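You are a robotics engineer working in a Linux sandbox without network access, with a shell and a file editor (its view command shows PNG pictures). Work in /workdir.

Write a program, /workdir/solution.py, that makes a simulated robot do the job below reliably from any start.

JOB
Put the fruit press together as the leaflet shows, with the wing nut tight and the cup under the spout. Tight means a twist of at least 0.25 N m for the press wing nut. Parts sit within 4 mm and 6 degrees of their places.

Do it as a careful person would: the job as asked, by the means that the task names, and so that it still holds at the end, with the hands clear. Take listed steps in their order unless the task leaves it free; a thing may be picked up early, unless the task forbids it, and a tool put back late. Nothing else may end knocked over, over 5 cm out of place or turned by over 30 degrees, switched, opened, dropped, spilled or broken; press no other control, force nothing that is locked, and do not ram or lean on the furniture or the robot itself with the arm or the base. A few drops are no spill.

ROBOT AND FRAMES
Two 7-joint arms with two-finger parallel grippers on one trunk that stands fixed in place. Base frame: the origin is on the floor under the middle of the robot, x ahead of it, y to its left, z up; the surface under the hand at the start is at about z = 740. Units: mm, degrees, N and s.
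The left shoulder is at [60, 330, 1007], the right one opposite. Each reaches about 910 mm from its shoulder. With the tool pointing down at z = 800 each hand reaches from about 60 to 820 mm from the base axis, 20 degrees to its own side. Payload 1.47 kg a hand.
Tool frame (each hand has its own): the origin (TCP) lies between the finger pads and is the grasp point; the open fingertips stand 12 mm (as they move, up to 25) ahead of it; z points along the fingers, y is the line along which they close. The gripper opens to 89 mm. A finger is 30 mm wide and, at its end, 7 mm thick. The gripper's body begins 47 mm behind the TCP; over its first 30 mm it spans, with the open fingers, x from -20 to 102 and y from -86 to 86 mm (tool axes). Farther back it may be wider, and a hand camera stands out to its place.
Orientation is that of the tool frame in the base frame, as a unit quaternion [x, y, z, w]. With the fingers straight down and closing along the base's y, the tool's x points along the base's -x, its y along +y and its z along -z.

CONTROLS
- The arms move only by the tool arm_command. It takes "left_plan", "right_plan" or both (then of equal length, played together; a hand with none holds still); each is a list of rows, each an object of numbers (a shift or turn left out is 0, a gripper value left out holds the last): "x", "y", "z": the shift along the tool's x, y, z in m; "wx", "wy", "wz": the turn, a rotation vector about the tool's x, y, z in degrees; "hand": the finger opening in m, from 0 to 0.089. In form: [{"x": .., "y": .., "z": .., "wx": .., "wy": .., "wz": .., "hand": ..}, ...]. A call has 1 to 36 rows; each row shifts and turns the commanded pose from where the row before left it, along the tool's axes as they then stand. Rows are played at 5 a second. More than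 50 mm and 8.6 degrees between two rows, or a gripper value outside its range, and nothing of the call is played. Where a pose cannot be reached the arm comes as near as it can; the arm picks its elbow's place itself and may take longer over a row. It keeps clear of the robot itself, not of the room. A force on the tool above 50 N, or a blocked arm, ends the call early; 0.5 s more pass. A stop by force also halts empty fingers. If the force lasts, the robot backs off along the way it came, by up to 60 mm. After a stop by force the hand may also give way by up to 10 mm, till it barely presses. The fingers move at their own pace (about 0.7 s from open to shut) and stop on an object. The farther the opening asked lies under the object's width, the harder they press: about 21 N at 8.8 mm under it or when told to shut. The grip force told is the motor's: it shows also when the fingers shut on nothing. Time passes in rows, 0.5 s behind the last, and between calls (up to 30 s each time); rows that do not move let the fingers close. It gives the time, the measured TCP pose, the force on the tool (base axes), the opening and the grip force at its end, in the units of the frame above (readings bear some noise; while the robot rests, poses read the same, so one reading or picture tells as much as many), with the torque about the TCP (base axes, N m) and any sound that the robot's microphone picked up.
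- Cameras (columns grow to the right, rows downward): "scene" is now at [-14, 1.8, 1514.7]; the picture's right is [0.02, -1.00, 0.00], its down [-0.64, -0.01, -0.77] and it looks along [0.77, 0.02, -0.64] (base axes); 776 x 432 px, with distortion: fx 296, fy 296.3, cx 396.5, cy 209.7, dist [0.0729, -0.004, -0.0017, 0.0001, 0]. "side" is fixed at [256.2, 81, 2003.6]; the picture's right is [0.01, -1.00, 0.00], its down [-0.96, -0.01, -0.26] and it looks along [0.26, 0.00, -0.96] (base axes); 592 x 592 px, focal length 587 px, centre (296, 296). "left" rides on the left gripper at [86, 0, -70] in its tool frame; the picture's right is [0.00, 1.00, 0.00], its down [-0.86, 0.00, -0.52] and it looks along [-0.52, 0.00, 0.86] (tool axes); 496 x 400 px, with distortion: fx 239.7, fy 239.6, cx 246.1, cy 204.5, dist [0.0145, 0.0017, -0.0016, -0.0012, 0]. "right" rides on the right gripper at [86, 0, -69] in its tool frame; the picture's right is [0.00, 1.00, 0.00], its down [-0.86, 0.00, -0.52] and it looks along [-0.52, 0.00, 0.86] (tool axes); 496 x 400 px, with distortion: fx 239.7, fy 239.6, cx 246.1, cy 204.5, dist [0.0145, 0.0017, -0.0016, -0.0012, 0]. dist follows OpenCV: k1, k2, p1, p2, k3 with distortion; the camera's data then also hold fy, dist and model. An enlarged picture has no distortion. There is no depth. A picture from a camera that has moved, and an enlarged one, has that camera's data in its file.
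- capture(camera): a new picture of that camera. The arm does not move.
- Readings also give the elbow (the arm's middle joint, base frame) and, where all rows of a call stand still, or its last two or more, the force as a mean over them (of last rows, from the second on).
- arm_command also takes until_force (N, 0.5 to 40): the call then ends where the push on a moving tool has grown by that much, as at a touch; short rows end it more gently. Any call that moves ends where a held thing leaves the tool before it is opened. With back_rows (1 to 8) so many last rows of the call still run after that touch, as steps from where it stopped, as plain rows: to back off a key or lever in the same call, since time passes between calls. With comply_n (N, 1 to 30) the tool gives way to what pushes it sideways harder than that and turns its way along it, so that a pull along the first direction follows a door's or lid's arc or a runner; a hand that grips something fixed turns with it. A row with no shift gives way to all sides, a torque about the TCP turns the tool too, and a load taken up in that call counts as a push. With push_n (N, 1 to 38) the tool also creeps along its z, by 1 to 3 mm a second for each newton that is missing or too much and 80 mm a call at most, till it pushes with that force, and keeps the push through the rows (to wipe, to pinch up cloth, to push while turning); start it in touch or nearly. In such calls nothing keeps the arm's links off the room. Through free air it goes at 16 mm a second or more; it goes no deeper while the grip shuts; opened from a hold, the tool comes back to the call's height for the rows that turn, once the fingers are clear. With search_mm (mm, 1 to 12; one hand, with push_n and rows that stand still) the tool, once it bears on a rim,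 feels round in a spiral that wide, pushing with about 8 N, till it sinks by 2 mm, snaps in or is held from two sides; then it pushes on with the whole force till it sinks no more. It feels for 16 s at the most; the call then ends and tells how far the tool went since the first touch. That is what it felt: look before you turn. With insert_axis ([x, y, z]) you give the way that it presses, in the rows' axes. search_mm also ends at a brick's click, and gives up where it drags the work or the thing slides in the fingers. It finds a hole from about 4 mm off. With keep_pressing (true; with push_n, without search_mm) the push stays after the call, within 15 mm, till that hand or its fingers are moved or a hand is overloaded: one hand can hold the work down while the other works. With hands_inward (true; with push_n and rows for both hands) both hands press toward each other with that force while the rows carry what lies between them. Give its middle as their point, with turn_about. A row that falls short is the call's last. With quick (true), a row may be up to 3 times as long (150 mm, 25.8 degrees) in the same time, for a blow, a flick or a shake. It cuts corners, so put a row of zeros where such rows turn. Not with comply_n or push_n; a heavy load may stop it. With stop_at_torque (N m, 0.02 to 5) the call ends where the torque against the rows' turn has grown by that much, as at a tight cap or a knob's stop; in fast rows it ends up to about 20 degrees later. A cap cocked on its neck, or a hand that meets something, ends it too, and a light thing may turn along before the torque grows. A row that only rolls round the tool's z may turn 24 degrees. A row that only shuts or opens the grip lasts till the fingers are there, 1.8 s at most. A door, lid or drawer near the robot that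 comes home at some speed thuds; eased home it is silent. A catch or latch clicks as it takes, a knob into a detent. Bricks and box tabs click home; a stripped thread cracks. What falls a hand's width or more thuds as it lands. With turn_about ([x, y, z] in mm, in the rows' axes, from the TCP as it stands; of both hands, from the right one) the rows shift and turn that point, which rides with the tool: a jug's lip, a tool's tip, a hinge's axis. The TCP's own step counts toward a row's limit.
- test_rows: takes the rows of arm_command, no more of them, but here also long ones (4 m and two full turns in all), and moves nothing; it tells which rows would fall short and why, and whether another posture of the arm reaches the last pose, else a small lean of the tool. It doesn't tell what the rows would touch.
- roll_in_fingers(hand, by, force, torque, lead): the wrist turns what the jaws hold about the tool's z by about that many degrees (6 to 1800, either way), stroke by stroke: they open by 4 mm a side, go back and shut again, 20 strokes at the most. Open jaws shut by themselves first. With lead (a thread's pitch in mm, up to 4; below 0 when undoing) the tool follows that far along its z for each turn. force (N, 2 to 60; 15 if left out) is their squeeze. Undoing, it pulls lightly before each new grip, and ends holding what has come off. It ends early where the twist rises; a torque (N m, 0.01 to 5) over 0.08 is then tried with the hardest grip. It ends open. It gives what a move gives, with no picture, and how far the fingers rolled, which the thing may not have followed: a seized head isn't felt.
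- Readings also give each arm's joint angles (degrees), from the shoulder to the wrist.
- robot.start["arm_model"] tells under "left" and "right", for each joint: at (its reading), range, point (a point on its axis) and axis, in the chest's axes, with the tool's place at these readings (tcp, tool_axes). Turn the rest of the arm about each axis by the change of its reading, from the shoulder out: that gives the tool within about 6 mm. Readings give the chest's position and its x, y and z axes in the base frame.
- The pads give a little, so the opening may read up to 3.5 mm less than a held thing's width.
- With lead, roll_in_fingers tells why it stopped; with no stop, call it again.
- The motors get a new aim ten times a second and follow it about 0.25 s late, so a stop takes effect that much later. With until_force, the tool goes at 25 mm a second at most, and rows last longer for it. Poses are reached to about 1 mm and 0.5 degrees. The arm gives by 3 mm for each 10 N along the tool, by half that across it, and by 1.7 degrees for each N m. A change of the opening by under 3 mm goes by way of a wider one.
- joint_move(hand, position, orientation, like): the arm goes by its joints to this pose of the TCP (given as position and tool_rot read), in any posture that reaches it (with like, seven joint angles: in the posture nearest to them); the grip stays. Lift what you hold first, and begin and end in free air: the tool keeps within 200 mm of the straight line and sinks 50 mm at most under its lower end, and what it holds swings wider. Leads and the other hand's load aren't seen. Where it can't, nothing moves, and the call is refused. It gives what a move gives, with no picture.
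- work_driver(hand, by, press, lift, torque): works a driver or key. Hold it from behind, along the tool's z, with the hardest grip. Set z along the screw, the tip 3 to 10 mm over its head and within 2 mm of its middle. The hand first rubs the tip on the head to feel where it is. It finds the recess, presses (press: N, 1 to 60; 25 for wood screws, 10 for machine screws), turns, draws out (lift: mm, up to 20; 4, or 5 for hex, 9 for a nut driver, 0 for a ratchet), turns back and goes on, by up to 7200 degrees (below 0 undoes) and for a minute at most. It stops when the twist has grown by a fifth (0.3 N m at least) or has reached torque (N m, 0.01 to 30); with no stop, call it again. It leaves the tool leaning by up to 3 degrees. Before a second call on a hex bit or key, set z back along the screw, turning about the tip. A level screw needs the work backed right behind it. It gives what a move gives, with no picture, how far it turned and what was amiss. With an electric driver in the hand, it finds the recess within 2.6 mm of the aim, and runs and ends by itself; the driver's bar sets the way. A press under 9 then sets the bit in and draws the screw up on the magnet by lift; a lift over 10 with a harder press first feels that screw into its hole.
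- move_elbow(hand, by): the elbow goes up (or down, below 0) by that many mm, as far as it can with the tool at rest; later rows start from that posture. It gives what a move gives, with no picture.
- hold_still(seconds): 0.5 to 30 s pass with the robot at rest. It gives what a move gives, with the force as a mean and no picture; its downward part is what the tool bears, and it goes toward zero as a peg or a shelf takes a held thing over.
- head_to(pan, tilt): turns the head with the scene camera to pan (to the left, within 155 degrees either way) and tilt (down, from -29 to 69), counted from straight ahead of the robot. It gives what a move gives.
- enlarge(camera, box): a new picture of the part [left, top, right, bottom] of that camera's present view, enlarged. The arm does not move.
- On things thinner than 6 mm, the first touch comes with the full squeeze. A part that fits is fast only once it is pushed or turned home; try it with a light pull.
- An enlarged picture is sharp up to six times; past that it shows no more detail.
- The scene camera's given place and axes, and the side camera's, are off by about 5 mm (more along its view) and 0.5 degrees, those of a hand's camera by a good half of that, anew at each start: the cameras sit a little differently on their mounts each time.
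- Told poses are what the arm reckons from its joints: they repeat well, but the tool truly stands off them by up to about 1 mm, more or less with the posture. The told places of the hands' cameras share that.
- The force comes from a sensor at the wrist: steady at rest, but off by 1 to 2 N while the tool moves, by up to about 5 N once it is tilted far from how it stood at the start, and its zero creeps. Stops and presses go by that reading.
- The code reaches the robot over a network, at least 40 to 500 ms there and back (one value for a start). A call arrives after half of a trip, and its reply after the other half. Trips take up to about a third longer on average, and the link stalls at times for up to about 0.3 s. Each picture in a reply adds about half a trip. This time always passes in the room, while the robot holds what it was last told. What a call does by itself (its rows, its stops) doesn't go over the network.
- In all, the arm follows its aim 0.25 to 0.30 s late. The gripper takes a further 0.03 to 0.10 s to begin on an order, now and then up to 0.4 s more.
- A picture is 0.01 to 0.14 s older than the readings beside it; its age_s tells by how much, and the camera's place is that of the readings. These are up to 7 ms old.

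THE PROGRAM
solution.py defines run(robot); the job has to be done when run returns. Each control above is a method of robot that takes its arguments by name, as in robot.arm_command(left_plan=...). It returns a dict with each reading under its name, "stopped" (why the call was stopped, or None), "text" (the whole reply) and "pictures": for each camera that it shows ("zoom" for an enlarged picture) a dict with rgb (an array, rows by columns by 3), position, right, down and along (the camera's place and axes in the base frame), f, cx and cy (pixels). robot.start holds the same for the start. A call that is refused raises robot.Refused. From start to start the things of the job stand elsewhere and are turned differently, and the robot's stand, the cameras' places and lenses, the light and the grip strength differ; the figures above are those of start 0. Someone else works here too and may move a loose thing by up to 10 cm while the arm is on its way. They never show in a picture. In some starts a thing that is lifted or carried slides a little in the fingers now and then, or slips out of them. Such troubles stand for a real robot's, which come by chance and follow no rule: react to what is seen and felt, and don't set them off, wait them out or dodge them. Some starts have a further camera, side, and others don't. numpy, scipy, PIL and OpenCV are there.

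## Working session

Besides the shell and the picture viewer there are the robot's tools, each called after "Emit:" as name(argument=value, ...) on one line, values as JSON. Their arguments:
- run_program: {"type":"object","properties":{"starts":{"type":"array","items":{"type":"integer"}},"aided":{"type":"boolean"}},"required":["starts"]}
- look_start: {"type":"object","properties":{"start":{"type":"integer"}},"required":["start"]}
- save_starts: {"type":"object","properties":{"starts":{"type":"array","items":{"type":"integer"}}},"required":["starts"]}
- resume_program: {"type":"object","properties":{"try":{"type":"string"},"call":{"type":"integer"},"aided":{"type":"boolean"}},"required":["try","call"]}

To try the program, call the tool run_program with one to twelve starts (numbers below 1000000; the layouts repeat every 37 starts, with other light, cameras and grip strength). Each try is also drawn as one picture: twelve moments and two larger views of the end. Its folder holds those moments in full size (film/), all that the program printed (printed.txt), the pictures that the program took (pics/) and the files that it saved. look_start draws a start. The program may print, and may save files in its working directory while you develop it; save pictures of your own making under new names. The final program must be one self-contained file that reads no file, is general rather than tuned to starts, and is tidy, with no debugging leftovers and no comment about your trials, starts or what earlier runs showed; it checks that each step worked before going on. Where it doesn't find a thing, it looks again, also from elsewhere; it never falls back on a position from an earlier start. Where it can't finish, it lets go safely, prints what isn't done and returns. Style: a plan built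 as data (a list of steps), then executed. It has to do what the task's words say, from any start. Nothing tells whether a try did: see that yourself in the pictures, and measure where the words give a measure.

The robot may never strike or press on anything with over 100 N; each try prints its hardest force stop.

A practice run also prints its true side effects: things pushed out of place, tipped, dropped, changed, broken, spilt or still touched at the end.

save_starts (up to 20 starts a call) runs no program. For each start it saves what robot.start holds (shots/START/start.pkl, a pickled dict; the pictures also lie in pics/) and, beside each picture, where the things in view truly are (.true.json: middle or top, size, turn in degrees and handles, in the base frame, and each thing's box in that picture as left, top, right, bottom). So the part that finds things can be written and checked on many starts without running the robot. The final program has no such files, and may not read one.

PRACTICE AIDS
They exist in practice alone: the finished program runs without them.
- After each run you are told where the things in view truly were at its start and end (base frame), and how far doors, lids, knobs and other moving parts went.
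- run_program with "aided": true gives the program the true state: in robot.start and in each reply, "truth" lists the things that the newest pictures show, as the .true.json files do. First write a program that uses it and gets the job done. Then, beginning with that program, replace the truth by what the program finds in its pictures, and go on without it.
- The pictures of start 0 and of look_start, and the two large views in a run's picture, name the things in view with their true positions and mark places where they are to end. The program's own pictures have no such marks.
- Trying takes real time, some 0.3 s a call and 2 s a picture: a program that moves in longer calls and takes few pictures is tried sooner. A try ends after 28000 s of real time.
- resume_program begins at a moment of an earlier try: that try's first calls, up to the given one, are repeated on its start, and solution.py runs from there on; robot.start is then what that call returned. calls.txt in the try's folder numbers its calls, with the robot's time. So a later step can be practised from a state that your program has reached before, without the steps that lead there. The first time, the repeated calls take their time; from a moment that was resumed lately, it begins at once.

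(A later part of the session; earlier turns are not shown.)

```bash
cd /workdir && sed -n 1,300p src/f_job.py
```

```text
# ---------------------------------------------------------------------------- handling

NO_TILT = (0.0, 0.0, 0.0)
WIDE, NARROW = 24.0, 9.0


@dataclass
class Grip:
    """A hold on a part. The offset leads from the part's foot to the TCP: along the tool's
    heading, across it and up. The fingertips' lowest corner stands `low` over the foot. The skew
    leads from the part's heading to the tool's. The fingers come with `spare` more than the width
    and, if nothing stops them, go `plunge` deeper."""
    offset: np.ndarray
    lean: float
    width: float
    low: float
    skew: float = 0.0
    spare: float = WIDE
    plunge: float = 0.0
    risk: float = 0.0

    @property
    def opening(self):
        return min(self.width + self.spare, 89)

    def pose(self, foot, yaw, tilt=NO_TILT):
        along, across, up = self.offset
        position = foot[:3] + along * heading(yaw) + across * heading(yaw + 90) + up * UP
        return tipped(pose_of(position, yaw, self.lean), tilt, foot[:3])

    def measured(self, pose, foot):
        """The hold as it has come out, with the tool at this pose on the upright part."""
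        _, closing, pointing = axes_of(pose).T
        ahead, offset = np.cross(UP, closing), pose[:3] - foot[:3]
        return replace(self, offset=np.array([offset @ ahead, self.offset[1], offset[2]]),
                       lean=math.degrees(math.atan2(-pointing @ ahead, -pointing[2])))


# For each part: the width where it is gripped, the fingertips' height, the grip's places across.
HOLDS = {"plate": (50, 17, [0]), "spacer": (52, 4, [0]), "washer": (45, 2.5, [0]), "nut": (32.6, 3, [0]),
         "hoop": (27, 1.5, [70, -70]), "cup": (54, 27, [0]), "slat": (10, 99, [0])}
LEANS = (0, -12, -25, -38, 20, 32, 40)
PECKS = [(-2.5, 0), (2.5, 0), (0, -2), (0, 2), (-5, 0), (5, 0), (-2.5, 2), (2.5, -2), (-2.5, -2), (2.5, 2)]


def grips_for(kind, spare=WIDE):
    width, low, sides = HOLDS[kind]
    tip, grips = fingertip(width), []
    for lean, across in itertools.product(LEANS, sides):
        cos, sin, _ = heading(lean)
        along = tip * sin - np.clip(0.6 * lean, -12, 12) * cos
        if kind == "slat":
            spread = 16 * abs(sin) / cos - min(32 * cos, 16 * cos / max(abs(sin), 0.01))
            along = tip * sin - np.sign(lean) * (16 * cos + spread / 2)
        grips.append(Grip(np.array([along, across, low + tip * cos + 16 * abs(sin)]), lean, width, low, spare=spare))
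    return grips


def side_grips(leans):
    """Holds on a lying slat's faces or edges, by a corner of the fingertips that reaches to its middle."""
    grips, heights = [], (111, 104, 82, 60)
    for (width, skew), lean, sign, height in itertools.product(((10, 0), (29, 90)), leans, (1, -1), heights):
        tip, (cos, sin, _) = fingertip(width), heading(lean)
        offset = np.array([sign * (tip * sin + 16 * cos + 1), 0, height + tip * cos - 16 * sin])
        grips.append(Grip(offset, sign * lean, width, height - 32 * sin, skew, 11, 4.5, 12 * (height > 110)))
    return grips


def touches(points):
    """Poses in which the shut fingers have their lowest corner on one of the points."""
    poses = []
    for lean in (0, 20, -20, 38, -38, 50):
        tip, (cos, sin, _) = fingertip(0), heading(lean)
        grip = Grip(np.array([tip * sin - 16 * np.sign(lean) * cos, 0, tip * cos + 16 * abs(sin)]), lean, 0, 0)
        poses += [grip.pose(point, yaw) for point in points for yaw in range(0, 360, 20)]
    return poses


@dataclass
class Target:
    """Where a part's foot is to go, through which shifts it gets there, with which yaws of the
    tool, what the hand may come near, how the part is tilted, how far it is turned there, and
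    how far the hand may lean."""
    foot: np.ndarray
    shifts: list
    yaws: Sequence = range(0, 360, 10)
    ignore: tuple = ()
    tilt: Sequence = NO_TILT
    turn: float = 0.0
    most_lean: float = 90.0

    def rate(self, arm, grip):
        """The merit and the yaw of the most comfortable way there; below 0 there is none."""
        if abs(grip.lean) > self.most_lean:
            return -1.0, 0.0
        stops = [(shift, 0.0) for shift in [0.0, *self.shifts]]
        stops += [(0.0, share * self.turn) for share in (0.5, 1) if self.turn]
        yaws = np.add(self.yaws, grip.skew)
        poses = np.array([grip.pose(self.foot, yaw, self.tilt) for yaw in yaws])
        yaws += (arm.unwound(poses) - poses)[:, 3]
        ways = np.array([[grip.pose(self.foot[:3] + shift, yaw + turn, self.tilt) for shift, turn in stops]
                         for yaw in yaws])
        merit = arm.merit(ways, grip.opening, self.ignore)
        twist = np.abs(wrap(yaws + self.turn / 2 - bearing(self.foot[:3] - arm.shoulder)))
        best = np.argmax(np.where(merit > 0, merit + 10 - twist / 18, merit))
        return merit[best], yaws[best]


def place_of(part):
    """A part's own place, as a target for the hand."""
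    foot, tilt = upright(part.placing)
    way_out = turn_of(part.placing) @ UP if length(tilt) < 35 else UP
    yaws = foot[3] + np.array([0, 180]) if part.kind in ("slat", "nut") else range(0, 360, 10)
    if part.kind == "slat":
        return Target(foot, [26 * way_out], yaws, (part,) if part.stray else (part, "spindle", "basket"), tilt)
    return Target(foot, [45 * way_out], yaws, (part, *part.amid), tilt)


@dataclass
class Hold:
    arm: Arm
    part: Part
    grip: Grip
    worth: float = 0.0
    awry: bool = False

    @property
    def kept(self):
        return -4.5 < self.arm.width - self.grip.width < 2.5


class Hands:
    """Takes parts up, carries them and sets them down."""

    def __init__(self, bench):
        self.bench = bench
        self.hold = None
        self.blocked, self.tried = [], []

    def holds(self, parts, target, spare=WIDE):
        """All holds that serve both the place of one of the parts and the target."""
        for arm, grip in itertools.product(self.bench.arms, grips_for(parts[0].kind, spare)):
            there = target.rate(arm, grip)[0]
            for part in parts if there > 0 else ():
                merit = min(there, place_of(part).rate(arm, grip)[0])
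                if merit > 0:
                    reach = length(part.placing[:2] - arm.shoulder[:2])
                    yield Hold(arm, part, grip, merit - 0.7 * abs(grip.lean) - reach / 25 - 6 * arm.parked)

    def best_hold(self, parts, target):
        holds = list(self.holds(parts, target)) or self.holds(parts, target, NARROW)
        return max(holds, key=lambda hold: hold.worth, default=None)

    def within_reach(self, part, placing):
        """Whether a hand could take the part if it stood at this placing."""
        there = replace(part, placing=placing, amid=(part,))
        return not self.bench.under_tray(there) and self.best_hold([there], place_of(there)) is not None

    def choose(self, kind, target, stands=()):
        """A hold on a part of this kind that can bring it to the target.

        If there is none, the part is first moved to a place from which there is one.
        """
        parts = self.bench.loose(kind)
        if not parts:
            raise Trouble(f"no {kind} is at hand")
        return self.best_hold(parts, target) or self.relay(parts, target, stands)

    def fetch(self, kind, target, stands=()):
        hold = self.choose(kind, target, stands)
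        self.take(hold)
        return hold.arm

    def stopovers(self, kind, near, stands=()):
        """Parts as they would stand at the places where one can be left, the nearest first."""
        groups = [[Part(kind, placing) for placing in self.bench.free_places(SHAPES[kind])]]
        if kind == "slat":
            groups = [[Part(kind, self.bench.in_rack(slot), slot) for slot in SLOTS],
                      [Part(kind, placing) for placing in stands], *groups]
        taken = self.blocked + [part.placing for part in self.bench.loose("slat")]
        return [part for group in groups for part in sorted(group, key=lambda p: length(p.placing[:2] - near[:2]))
                if all(length((part.placing - other)[:2]) > 20 for other in taken)][:40]

    def relay(self, parts, target, stands):
        kind = parts[0].kind
        for stopover in self.stopovers(kind, (parts[0].placing[:2] + target.foot[:2]) / 2 - (100, 0), stands):
            first = self.best_hold(parts, place_of(stopover))
            second = first and self.best_hold([stopover], target)
            if second:
                self.take(first)
                self.set_down(stopover)
                return second
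        raise Trouble(f"no hand can bring the {kind} to the press")

    def berth(self, hold, stopovers, least_merit=10.0):
        """The first of the stopovers that this hold can bring its part to, if there is any."""
        return next((each for each in stopovers if place_of(each).rate(hold.arm, hold.grip)[0] > least_merit), None)

    def put_back(self):
        """Leaves the held part at a safe place near to where it came from."""
        hold, part = self.hold, self.hold.part
        stopovers = [each for each in self.stopovers(part.kind, part.placing) if not (each.slot and hold.awry)]
        stopover = self.berth(hold, itertools.chain(stopovers, self.beds(part) if hold.grip.plunge else ()), 2)
        if stopover is None:
            raise Trouble(f"there is no room to leave the {part.kind}")
        self.set_down(stopover)

    def stray_holds(self, part, grips, best_lean):
        """The holds that can take a stray up by either end; the best first, but those tried before last."""
        holds = []
        for placing, arm, grip in itertools.product(BODIES[part.kind].attitudes(part.placing), self.bench.arms, grips):
            end = replace(part, placing=levelled(placing) if grip.plunge else placing)
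            closing = turn_of(end.placing) @ heading(grip.skew + 90)
            merit = place_of(end).rate(arm, grip)[0]
            if merit > 0 and not (grip.plunge and abs(closing[2]) > 0.1):
                cost = abs(abs(grip.lean) - best_lean) / 4 + length(placing[:2] - arm.shoulder[:2]) / 40
                cost += grip.risk + 30 * self.tried.count((arm, grip.lean, grip.low))
                holds.append(Hold(arm, end, grip, min(merit, 14) - cost))
        return sorted(holds, key=lambda hold: -hold.worth)

    def beds(self, slat):
        """The slat as it would lie in the open, where a hand can stand it up; the nearest first."""
        places = [place for place in self.bench.free_places(replace(SHAPES["slat"], radius=75))
                  if all(length((place - other)[:2]) > 70 for other in self.blocked)]
        attitude = (14.5, 90, 0) if abs(turn_of(slat.placing)[2, 0]) > 0.7 else (5, 0, 90)
        for place in sorted(places, key=lambda place: length((place - slat.placing)[:2]))[:20]:
            for yaw in range(0, 180, 30):
                placing = np.r_[place[:2], TABLE + attitude[0], yaw, attitude[1] - 0.01, attitude[2]]
                bed = Part("slat", moved(placing, -57.5 * turn_of(placing) @ UP), stray=True)
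                if self.way_up(bed, side_grips((40, 52)), 40, least_worth=-4):
                    yield from (replace(bed, placing=end) for end in BODIES["slat"].attitudes(bed.placing))

    def way_up(self, part, grips, best_lean, least_worth=-math.inf):
        """A hold on a stray and the stopover at which that can stand it up, if there are any."""
        for hold in self.stray_holds(part, grips, best_lean):
            stopover = hold.worth > least_worth and self.berth(hold, self.stopovers(part.kind, part.placing))
            if stopover:
                return hold, stopover
        return None

    def way_out(self, slat):
        """A hold from above on a lying slat and the bed that it can bring it to, if there are any."""
        for hold in self.stray_holds(slat, side_grips((40, 52, 64, 77, 90)), 90)[:6]:
            bed = self.berth(hold, self.beds(hold.part))
            if bed:
                return hold, bed
        return None

    def way_for(self, part):
        """A hold on a stray and the stopover or bed that it can bring it to, if there are any."""
        if self.bench.under_tray(part):
            return None
        way = self.way_up(part, grips_for(part.kind) + grips_for(part.kind, NARROW), 0)
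        if not way and part.kind == "slat" and length(upright(part.placing)[1]) > 30:
            return self.way_up(part, side_grips((28, 40, 52, 62)), 40) or self.way_out(part)
        return way

    def drags(self, part):
        """Arms with the ways of their shut fingers that draw a part aside; the shortest first."""
        bench, points = self.bench, part.placing[:3] + BODIES[part.kind].inside @ turn_of(part.placing).T
        skin = SHAPES[part.kind].extent(part.placing)[:, 2].max() - points[:, 2].max()
        tops = [point + skin * UP for point in points
                if not any(length((other - point)[:2]) < other[2] - point[2] - 5 for other in points)]
        options = []
        for arm in bench.arms:
            poses = arm.unwound([pose for pose in touches(tops) if (arm, pose[4]) not in self.tried])
            ways = np.stack([poses - np.c_[45 * axes_of(poses)[..., 2], np.zeros((len(poses), 3))], poses], 1)
            merit = arm.merit(ways, 0)
            order = np.argsort(length(poses[:, :3] - points.mean(0)) / 4 - merit)
            options.append((arm, ways[order[merit[order] > 0]][:80]))
        least = min(1.0, bench.room.clearance(points[None], np.zeros(len(points)), ("tray",))[0] - 1)
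        outward = bearing(points.mean(0) - bench.press[:3])
        for distance, angle in itertools.product((50, 85, 130), sorted(range(-120, 121, 12), key=abs)):
            shift = distance * heading(outward + angle)
            track = np.linspace(points, points + shift, 8)
            if bench.room.clearance(track, np.zeros(len(points)), ("tray",)).min() > least \
                    and bench.amid_things(track[-1].mean(0)):
                for arm, ways in options:
                    ways = np.hstack([ways[:, :1], np.linspace(ways[:, 1], moved(ways[:, 1], shift), 3, axis=1)])
                    merit = arm.merit(ways, 0) if len(ways) else []
                    yield from ((arm, way) for way in ways[np.argsort(merit)[-1:]] if np.max(merit) > 0)

    def way_aside(self, part):
        """A drag after which a hand can take the stray up, or else the longest, if there is any."""
        drag = None
        for drag in self.drags(part):
            if self.way_for(replace(part, placing=moved(part.placing, 0.8 * (drag[1][-1] - drag[1][1])[:3]))):
                break
        return drag

    def draw_aside(self, part, arm, way):
        """Presses the fingertips on a stray and draws it along."""
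        gate, touch, _, end = way
        self.tried.append((arm, touch[4]))
        self.bench.use(arm).travel(gate, 0)
        self.bench.lose(part)
        if arm.feel(touch + 0.4 * (touch - gate), 3):
            arm.wipe((end - touch)[:3], 5)
```

```bash
cd /workdir && sed -n 301,520p src/f_job.py; cat dev/drysteps.py
```

```text
        arm.move(arm.aim + gate - touch)

    def rescue(self, part):
        """Stands a stray up at a free place, or brings it into the open; tells whether a hand got at it."""
        solids = self.bench.room.things.pop(part)
        way = self.way_for(part)
        aside = not way and self.way_aside(part)
        self.bench.room.things[part] = solids
        if way:
            hold, stopover = way
            part.placing, hold.part = hold.part.placing, part
            self.tried.append((hold.arm, hold.grip.lean, hold.grip.low))
            if stopover.slot:
                self.bench.locate_rack(hold.arm)
                stopover.placing = self.bench.in_rack(stopover.slot)
            self.take(hold)
            self.set_down(stopover)
            self.tried.clear()
        elif aside:
            self.draw_aside(part, *aside)
        return bool(way or aside)

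    def reseat(self, part, placing):
        """Lifts a stray that has fallen into its place, and seats it there with care."""
        home = Part(part.kind, placing, stray=part.kind != "slat", amid=("tray", "stack"))
        self.bench.forget(part)
        hold = self.best_hold([home], place_of(home))
        self.bench.put(home, placing)
        if hold:
            self.take(hold)
            self.set_down(home)
        self.bench.forget(home)

    def set_down(self, stopover):
        self.blocked.append(stopover.placing)
        self.hold.awry = True
        seat, grip, slat = self.bring(place_of(stopover)), self.hold.grip, stopover.kind == "slat"
        self.insert(seat, 3, 12 if slat else 30)
        self.blocked.pop()
        self.bench.put(stopover, moved(stopover.placing, at(self.hold.arm.aim - seat, 0)))
        self.release(9 if slat else 20, SHAPES[stopover.kind].height - grip.low + 12)

    def approach(self, hold):
        """Takes the open hand to just over the part; gives the pose in which to grip it."""
        arm, part, grip = self.bench.use(hold.arm), hold.part, hold.grip
        if part.kind != "slat" and not part.stray:
            self.bench.locate(arm, part, place_of(part).rate(arm, grip)[1])
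        source = place_of(part)
        merit, yaw = source.rate(arm, grip)
        if merit <= 0:
            raise Trouble(f"the {part.kind} has moved out of the hand's reach")
        goal, way_out = grip.pose(source.foot, yaw, source.tilt), unit(source.shifts[-1])
        hand = goal[:3] + hand_points(grip.width) @ axes_of(goal).T
        rise = (SHAPES[part.kind].extent(part.placing) @ way_out).max() - (hand @ way_out).min() + 9
        arm.travel(moved(goal, rise * way_out), grip.opening)
        if part.stray:
            return goal
        if part.kind == "slat":
            yaw += self.sight_slat(arm, part)
        elif length(self.bench.offset(arm, part.kind, part.placing)) > 3:
            raise Trouble(f"the {part.kind} has been moved")
        return grip.pose(part.placing, yaw)

    def take(self, hold, rise=None):
        goal = self.approach(hold)
        arm, part, grip, source = hold.arm, hold.part, hold.grip, place_of(hold.part)
        gate, opening = arm.aim.copy(), arm.opening
        if arm.feel(moved(goal, -grip.plunge * UP), 4):
            if (arm.pose - goal)[:3] @ unit(source.shifts[-1]) > (-2 if grip.plunge else 3):
                arm.move(gate)
                if part.kind == "slat" and not part.stray:
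                    self.bench.lose(part)
                raise Trouble(f"the fingers met something on their way to the {part.kind}")
            arm.move(moved(arm.pose, (1.2 if grip.plunge else 3) * UP))
        arm.grip(0)
        if not hold.kept:
            self.bench.lose(part)
            arm.grip(opening)
            arm.move(gate)
            raise Trouble(f"the fingers missed the {part.kind}")
        hold.grip = grip.measured(tipped(arm.pose, -source.tilt, source.foot[:3]), source.foot)
        arm.load = (SHAPES[part.kind].extent(part.placing) - arm.pose[:3]) @ axes_of(arm.pose)
        self.hold = hold
        self.bench.forget(part)
        arm.move(moved(goal, (rise or length(source.shifts[-1])) * UP))
        self.check_hold()

    def sight_slat(self, arm, slat):
        """Corrects a slat's placing by a look from just above; gives the change of its yaw."""
        expected, placing = slat.placing, self.bench.measure_slat(arm, slat.placing)
        if placing is None:
            self.bench.locate_rack(arm)
            if length((slat.placing - expected)[:2]) < 5:
                self.bench.lose(slat)
            raise Trouble("the slat is not where it was")
        if slat.slot is not None:
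            self.bench.put_rack(moved(self.bench.rack, at(placing - self.bench.in_rack(slat.slot), 0)))
        slat.placing = np.r_[placing[:3] + turn_of(placing) @ (105 * UP) - 105 * UP, placing[3], 0, 0]
        return placing[3] - expected[3]

    def check_hold(self):
        if not self.hold.kept:
            raise Trouble(f"the {self.hold.part.kind} slipped out of the fingers")

    def bring(self, target):
        """Carries the held part to the target's last shift; gives the pose at the target."""
        arm, grip = self.hold.arm, self.hold.grip
        seat = grip.pose(target.foot, target.rate(arm, grip)[1], target.tilt)
        arm.travel(moved(seat, target.shifts[-1]))
        self.check_hold()
        return seat

    def lower(self, seat, force, step=5.0):
        """Lowers the held part till it rests on something; gives its height over the seat."""
        arm, before = self.hold.arm, math.inf
        while True:
            arm.feel(np.r_[seat[:2], seat[2] - 4.5, arm.aim[3:]], force, step)
            self.check_hold()
            height = arm.pose[2] - seat[2]
            if height < 2 or height > before - 2:
                return height
            before = height

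    def insert(self, seat, force, slack):
        """Lowers the held part to its seat, and tries round for the way in if it lands on a rim."""
        arm, kind, start = self.hold.arm, self.hold.part.kind, self.hold.arm.aim.copy()
        height = self.lower(seat, force)
        for along, across in PECKS if kind == "slat" else ():
            if height >= slack:
                place = seat[:3] + along * heading(seat[3]) + across * heading(seat[3] + 90)
                above = np.r_[arm.aim[:2], seat[2] + height + 3, arm.aim[3:]]
                arm.move(above, np.r_[place[:2], above[2:]])
                height = self.lower(np.r_[place, seat[3:]], force)
        if height >= slack and kind != "slat":
            arm.search(force, 7)
            height = self.lower(np.r_[arm.aim[:2], seat[2:]], force)
        if not -3.5 < height < slack:
            arm.move(np.r_[arm.aim[:2], start[2:]], step=10)
            raise Trouble(f"the {kind} does not find its seat")

    def release(self, spare, rise):
        arm, grip = self.hold.arm, self.hold.grip
        arm.grip(grip.width + min(spare, grip.spare))
        arm.load, self.hold = NO_LOAD, None
        arm.move(moved(arm.aim, rise * UP))

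    def empty(self):
        """Leaves the hands empty: what they still hold is put back, what they have lost is noted."""
        if self.hold is None:
            return
        self.hold.arm.grip(0)
        if self.hold.kept:
            return self.put_back()
        self.bench.lose(Part(self.hold.part.kind, self.hold.arm.pose))
        self.release(9, 30 * (self.hold.arm.aim[2] < 1000))


class Fork:
    """The open fingers on both sides of the nut's hub, where they can drive its wings round."""
    OPENING, HEIGHT, LIFT = 46.0, 993.0, 42.0
    PLAY = 46.0

    def __init__(self, arm, press):
        self.arm, self.middle = arm, at(press, self.HEIGHT)
        self.last = bearing(self.middle - arm.shoulder) - 90
        self.placed = False
        for slant in (0, 3, 6, 9, 12):
            self.tilt = slant * heading(self.last)
            if arm.ease(self.pose(self.last, self.LIFT)[None])[0] > 6:
                break

    def pose(self, yaw, lift=0.0):
        middle = self.middle + lift * UP
        return tipped(pose_of(middle, yaw), self.tilt, middle)

    def roll(self, start, end, step, lift=0.0):
        return [self.pose(yaw, lift) for yaw in (start, *sweep(start, end, step), end)]

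    def straddle(self, wings):
        """Comes down between the wings, as far back as the wrist allows; tells whether it got there."""
        arm = self.arm
        first = self.last + 60 + (wings - self.PLAY / 2 - self.last - 60) % 180
        if self.placed:
            arm.arrive(arm.play(self.roll(arm.aim[3], first, 23, self.LIFT)))
        else:
            arm.travel(self.pose(first, self.LIFT), self.OPENING)
        self.placed = not arm.feel(self.pose(first), 6, step=10)
        if not self.placed:
            arm.move(self.pose(first, self.LIFT))
        return self.placed

    def drive(self, free, torque):
        """Makes one stroke, quickly while the nut runs free; tells whether it resists with this torque."""
        arm, idle = self.arm, self.arm.twist
        brake = np.clip(arm.aim[3] - self.PLAY / 2 - free, self.last, arm.aim[3])
        seated = arm.play(self.roll(arm.aim[3], brake, 16) + self.roll(brake, self.last, 3), stop_at_torque=0.3)
        while seated and arm.twist - idle < torque and arm.aim[3] > self.last - 55:
            arm.play(self.roll(arm.aim[3], arm.aim[3] - 4, 2))
        return arm.twist - idle >= torque

    def back_off(self):
        """Turns back till the fingers stand clear of the wings."""
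        self.arm.play(self.roll(self.arm.aim[3], self.arm.aim[3] + 12, 6))

    def leave(self):
        yaw = self.arm.aim[3] + 12
        self.arm.move(self.pose(yaw), self.pose(yaw, self.LIFT))
for step in PLAN+[LAST_STEP]:
    try: step.action(job,*step.arguments)
    except Trouble as e: res='TROUBLE '+step.name+': '+str(e); break
```

```bash
cd /workdir && cat src/g_steps.py
```

```text
# ---------------------------------------------------------------------------- the steps

class Job:
    """The steps of the job. Each may be called again after trouble, and then does what is left."""
    FIRST_TURN = 130.0
    FREE_RUN = 2100.0
    TIGHT = 0.55

    def __init__(self, robot):
        self.bench = Bench(robot)
        self.room, self.hands = self.bench.room, Hands(self.bench)
        self.stack_top = TRAY_FLOOR
        self.empty_pockets = list(range(12))
        self.wings = self.mark = None
        self.nut_turned = 0.0

    def press_for(self, arm):
        """The press as this arm has measured it."""
        return self.bench.press if arm.press is None else arm.press

    def recover(self, attempt):
        """Empties the hands and retrieves strays. After repeated trouble, it looks round anew."""
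        self.hands.empty()
        if self.bench.rack is None or not (self.bench.strays() or attempt > 1):
            return
        if self.stack_top == TRAY_FLOOR and not self.bench.strays():
            self.bench.find_press()
        self.bench.measure_press()
        if self.stack_top > TRAY_FLOOR:
            self.bench.follow_press()
        for part in [part for part in self.bench.strays() if self.bench.find_stray(part, self.seats_by(part))]:
            self.retrieve(part)
        if attempt > 1 or self.bench.missing():
            self.bench.survey()

    def seats_by(self, part):
        """The seats that a lost part was so near to that it may have fallen into them."""
        seats = {"slat": [self.pocket(self.bench.press, index) for index in self.empty_pockets],
                 "hoop": [placing_of(self.bench.press, HOOP_FOOT)], "cup": [] if self.mark is None else [self.mark]}
        return [seat for seat in seats.get(part.kind, ()) if length((seat - part.placing)[:2]) < 30]

    def retrieve(self, part):
        """Seats a stray that has fallen into its own place, and makes any other usable."""
        press, (foot, tilt) = self.bench.press, upright(part.placing)
        foot[2] = next((z for z in (TABLE, BOARD_TOP) if abs(foot[2] - z) < 3), foot[2])
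        pockets = [index for index in self.empty_pockets if length((foot - self.pocket(press, index))[:3]) < 5]
        if part.kind == "slat" and pockets and length(tilt) < 6:
            self.hands.reseat(part, self.pocket(press, pockets[0]))
            self.note_slat(pockets[0])
        elif part.kind in ("plate", "spacer", "washer") and length(foot[:3] - at(press, self.stack_top)) < 7:
            self.hands.reseat(part, placing_of(press, self.stack_top))
            self.note_threaded(part.kind)
        elif part.kind != "slat" and length(tilt) < max(3.5, math.degrees(3 / SHAPES[part.kind].radius)) \
                and self.hands.within_reach(part, foot):
            self.bench.forget(part)
            self.bench.put(Part(part.kind), foot)
        else:
            for _ in range(3):
                if not (self.hands.rescue(part) and (part := self.bench.parts[-1]).stray and self.bench.find_stray(part)):
                    break

    def look_around(self):
        if self.bench.rack is None:
            self.bench.find_press()
        self.bench.measure_press()
        self.bench.survey()
        if self.bench.missing():
            raise Trouble(f"not in sight: {', '.join(self.bench.missing())}")

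    def thread(self, kind, left):
        """Puts a plate, spacer or washer over the spindle, so that so many of its kind are left."""
        def target(press):
            return Target(at(press, self.stack_top), [(SPINDLE_TOP + 14 - self.stack_top) * UP],
                          ignore=("tray", "stack"))

        if self.bench.wanted[kind] > left:
            arm = self.hands.fetch(kind, target(self.bench.press))
            self.hands.insert(self.hands.bring(target(self.press_for(arm))), 8, 20)
            self.note_threaded(kind)
            self.hands.release(20, SPINDLE_TOP + 30 - self.stack_top)

    def note_threaded(self, kind):
        self.stack_top += SHAPES[kind].height
        self.bench.wanted[kind] -= 1
        self.room.things["stack"] = [Prism(self.bench.press, self.stack_top, 26)]

    # ---- the slats

    @staticmethod
    def pocket(press, index):
        """The placing of a slat in this pocket, counted anticlockwise from the spout."""
        out = press[3] + 30 * index
        return placing_of(press[:3] + POCKET_RADIUS * heading(out), TRAY_FLOOR, out + 90)

    def pocket_target(self, press, index, slant, gate=(0, 0, 0)):
        """The way into a pocket, from a gate: outward, along and up from just over its mouth."""
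        placing, above = self.pocket(press, index), (POCKET_TOP + 14 - TRAY_FLOOR) * UP
        along = heading(placing[3])
        shift = gate[0] * heading(placing[3] - 90) + gate[1] * along + gate[2] * UP
        return Target(placing[:3], [above, above + shift], placing[3] + np.array([0, 180]),
                      ("spindle", "stack", "basket"), -slant * along)

    def slant_for(self, index):
        """How far a slat has to lean inward for a hand to reach this pocket."""
        for slant in (0.0, 2.0, 4.0):
            target = self.pocket_target(self.bench.press, index, slant)
            holds = itertools.product(self.bench.arms, grips_for("slat"))
            if any(target.rate(arm, grip)[0] > 2 for arm, grip in holds):
                return slant
        return 6.0

    def next_pocket(self):
        """Of the present half of the ring, the first pocket that the fewest slats can reach."""
        def choice(index):
            target = self.pocket_target(self.bench.press, index, self.slant_for(index))
            return len({hold.part for hold in self.hands.holds(self.bench.loose("slat"), target)})

        return min((index for index in self.empty_pockets if index // 6 == self.empty_pockets[0] // 6), key=choice)

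    def stand_slat(self, left):
        """Stands a slat in a pocket, so that so many pockets are left empty."""
        if len(self.empty_pockets) <= left:
            return
        if not self.bench.loose("slat"):
            raise Trouble("no slat is at hand")
        if len(self.empty_pockets) == 12:
            self.bench.locate_rack(self.bench.by_distance(self.bench.rack)[0])
        index = self.next_pocket()
        slant = self.slant_for(index)
        stands = [self.pocket(self.bench.press, other) for other in self.empty_pockets if other != index]
        arm = self.hands.fetch("slat", self.pocket_target(self.bench.press, index, slant), stands)
        press, grip = self.press_for(arm), self.hands.hold.grip
        for gate in ((0, 0, 100), (10, 34, 0), (10, -34, 0), (38, 0, 0), (0, 0, 0)):
            target = self.pocket_target(press, index, slant, gate)
            merit, yaw = target.rate(arm, grip)
            if merit > 0 and arm.clearance(grip.pose(target.foot + target.shifts[-1], yaw, target.tilt)[None])[0] > 9:
                break
        seat = self.hands.bring(target)
        if arm.feel(moved(seat, target.shifts[0]), 4):
            arm.move(moved(seat, target.shifts[-1]))
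            raise Trouble("the slat meets something on its way to the pocket")
        self.hands.insert(seat, 6, 14)
        self.hands.release(9, 28)
        if self.bench.measure_slat(arm, self.pocket(press, index)) is None:
            self.bench.lose(Part("slat", self.pocket(press, index)))
            raise Trouble("the slat does not stand in its pocket")
        self.note_slat(index)

    def note_slat(self, index):
        self.empty_pockets.remove(index)
        self.room.things["basket"].append(SHAPES["slat"].solid(self.pocket(self.bench.press, index)))

    def fit_hoop(self):
        def target(press):
            return Target(at(press, HOOP_FOOT), [(SPINDLE_TOP + 16 - HOOP_FOOT) * UP],
                          ignore=("spindle", "stack", "basket"), most_lean=5)

        arm = self.hands.fetch("hoop", target(self.bench.press))
        self.hands.insert(self.hands.bring(target(self.press_for(arm))), 10, 9)
        self.hands.release(9, 60)
        seat = placing_of(self.bench.press, HOOP_FOOT)
        placing, share = self.bench.inspect("hoop", seat)
        if share < 0.4 or placing[2] > HOOP_FOOT + 3.5 or length(upright(placing)[1]) > 3:
            self.bench.lose(Part("hoop", placing))
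            raise Trouble("the hoop does not sit on the slats")
        self.bench.wanted["hoop"] = 0
        self.room.things["basket"] = [SHAPES["hoop"].solid(seat)]

    # ---- the wing nut

    def start_nut(self):
        """Sets the nut on the spindle and turns it till it holds against a pull."""
        def target(press):
            return Target(at(press, NUT_START), [18 * UP], ignore=("spindle", "stack"), turn=-self.FIRST_TURN)

        if not self.bench.wanted["nut"]:
            return
        arm = self.hands.fetch("nut", target(self.bench.press))
        press, grip = self.press_for(arm), self.hands.hold.grip
        seat = self.hands.bring(target(press))
        for searched in (False, True):
            arm.feel(moved(seat, -4 * UP), 4, step=2.5)
            if searched:
                arm.search(6, 6)
            self.hands.check_hold()
            foot = at(press[:2] + (arm.aim - seat)[:2], arm.pose[2] - grip.offset[2] - 1.5)
            poses = [grip.pose(foot - turn * PITCH / 360 * UP, seat[3] - turn)
                     for turn in np.linspace(0, self.FIRST_TURN, 18)]
            jammed = arm.play(poses, stop_at_torque=0.3)
            if not jammed and arm.feel(moved(arm.aim, 7 * UP), 5, step=2):
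                self.wings, self.nut_turned = arm.aim[3], self.FIRST_TURN
                self.bench.wanted["nut"] = 0
                self.room.things["nut"] = [Prism(press, NUT_START + SHAPES["nut"].height, SHAPES["nut"].radius)]
                return self.hands.release(14, Fork.LIFT)
            arm.play([moved(pose, 3 * UP) for pose in poses[::-1] if pose[3] >= arm.aim[3]] + [moved(seat, 8 * UP)])
        arm.move(moved(seat, 18 * UP))
        raise Trouble("the nut does not take on the thread")

    def tighten_nut(self):
        """Drives the nut down, half a turn a stroke, and turns it tight."""
        arm = self.bench.use(self.bench.by_distance(self.bench.press)[0])
        fork, tight = Fork(arm, self.press_for(arm)), False
        for _ in range(20):
            if not fork.straddle(self.wings):
                self.wings += 90
                continue
            wings = arm.aim[3] + fork.PLAY / 2
            tight = fork.drive(self.FREE_RUN - self.nut_turned, self.TIGHT)
            self.wings = arm.aim[3] + fork.PLAY
            self.nut_turned += wings - self.wings
            fork.back_off()
            if tight:
                break
        fork.leave()
        if not tight:
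            raise Trouble("the nut does not get tight")
        if self.nut_turned < (NUT_START - NUT_SEAT - 3) / PITCH * 360:
            raise Trouble("the nut jams before it is down")

    # ---- the cup

    def set_cup(self):
        """Sets the cup on the board before the spout and slides it under."""
        out = heading(self.bench.press[3])

        def target(foot):
            return Target(at(foot, BOARD_TOP), [24 * out, 24 * out + 30 * UP], ignore=("board",))

        hold = self.hands.choose("cup", target(self.bench.press[:3] + CUP_DISTANCE * out))
        arm = hold.arm
        if self.mark is not None and length((hold.part.placing - self.mark)[:2]) < 20:
            hold.part.stray = True
            self.hands.take(hold, 1.2)
        else:
            self.mark = self.bench.locate_mark(arm)
            self.hands.take(hold)
            self.hands.lower(moved(self.hands.bring(target(self.mark)), 24 * out), 2, step=2.5)
            arm.move(np.r_[arm.aim[:2], arm.pose[2] + 1.2, arm.aim[3:]])
        seat = np.r_[hold.grip.pose(self.mark, arm.aim[3])[:2], arm.aim[2:]]
        if arm.feel(seat, 4):
            self.hands.check_hold()
            arm.move(moved(seat, 24 * out), moved(seat, 24 * out + 30 * UP))
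            raise Trouble("the cup does not go under the spout")
        arm.feel(moved(seat, -4 * UP), 2, step=1.5)
        self.hands.release(24, 40)
        if length(self.bench.offset(arm, "cup", self.mark)) > 2.5:
            self.bench.lose(Part("cup", self.mark))
            raise Trouble("the cup is not on its ring")
        self.room.things["cup"] = [SHAPES["cup"].solid(self.mark)]

    def clear_hands(self):
        self.hands.empty()
        for arm in self.bench.arms:
            arm.park()


# ---------------------------------------------------------------------------- the plan

@dataclass
class Step:
    name: str
    action: Callable
    arguments: tuple = ()


PLAN = [
    Step("find the press and its parts", Job.look_around),
    Step("put the pressing plate on the spindle", Job.thread, ("plate", 0)),
    *(Step(f"put spacer {number} on the spindle", Job.thread, ("spacer", 3 - number)) for number in (1, 2, 3)),
    *(Step(f"stand slat {number} in its pocket", Job.stand_slat, (12 - number,)) for number in range(1, 13)),
    Step("fit the hoop over the slats", Job.fit_hoop),
    Step("put the washer on the spindle", Job.thread, ("washer", 0)),
    Step("start the wing nut", Job.start_nut),
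    Step("tighten the wing nut", Job.tighten_nut),
    Step("slide the cup under the spout", Job.set_cup),
]
LAST_STEP = Step("take the hands away", Job.clear_hands)
ATTEMPTS = 10


def carry_out(job, step):
    for attempt in range(ATTEMPTS):
        try:
            if attempt:
                job.recover(attempt)
            step.action(job, *step.arguments)
            return True
        except (Trouble, ValueError) as trouble:
            print(f"{step.name}: {trouble}")
    return False


def run(robot):
    job = Job(robot)
    left = list(itertools.dropwhile(lambda step: carry_out(job, step), PLAN))
    if not carry_out(job, LAST_STEP):
        left.append(LAST_STEP)
    print("Not done: " + "; ".join(step.name for step in left) if left else "The press is put together.")
```

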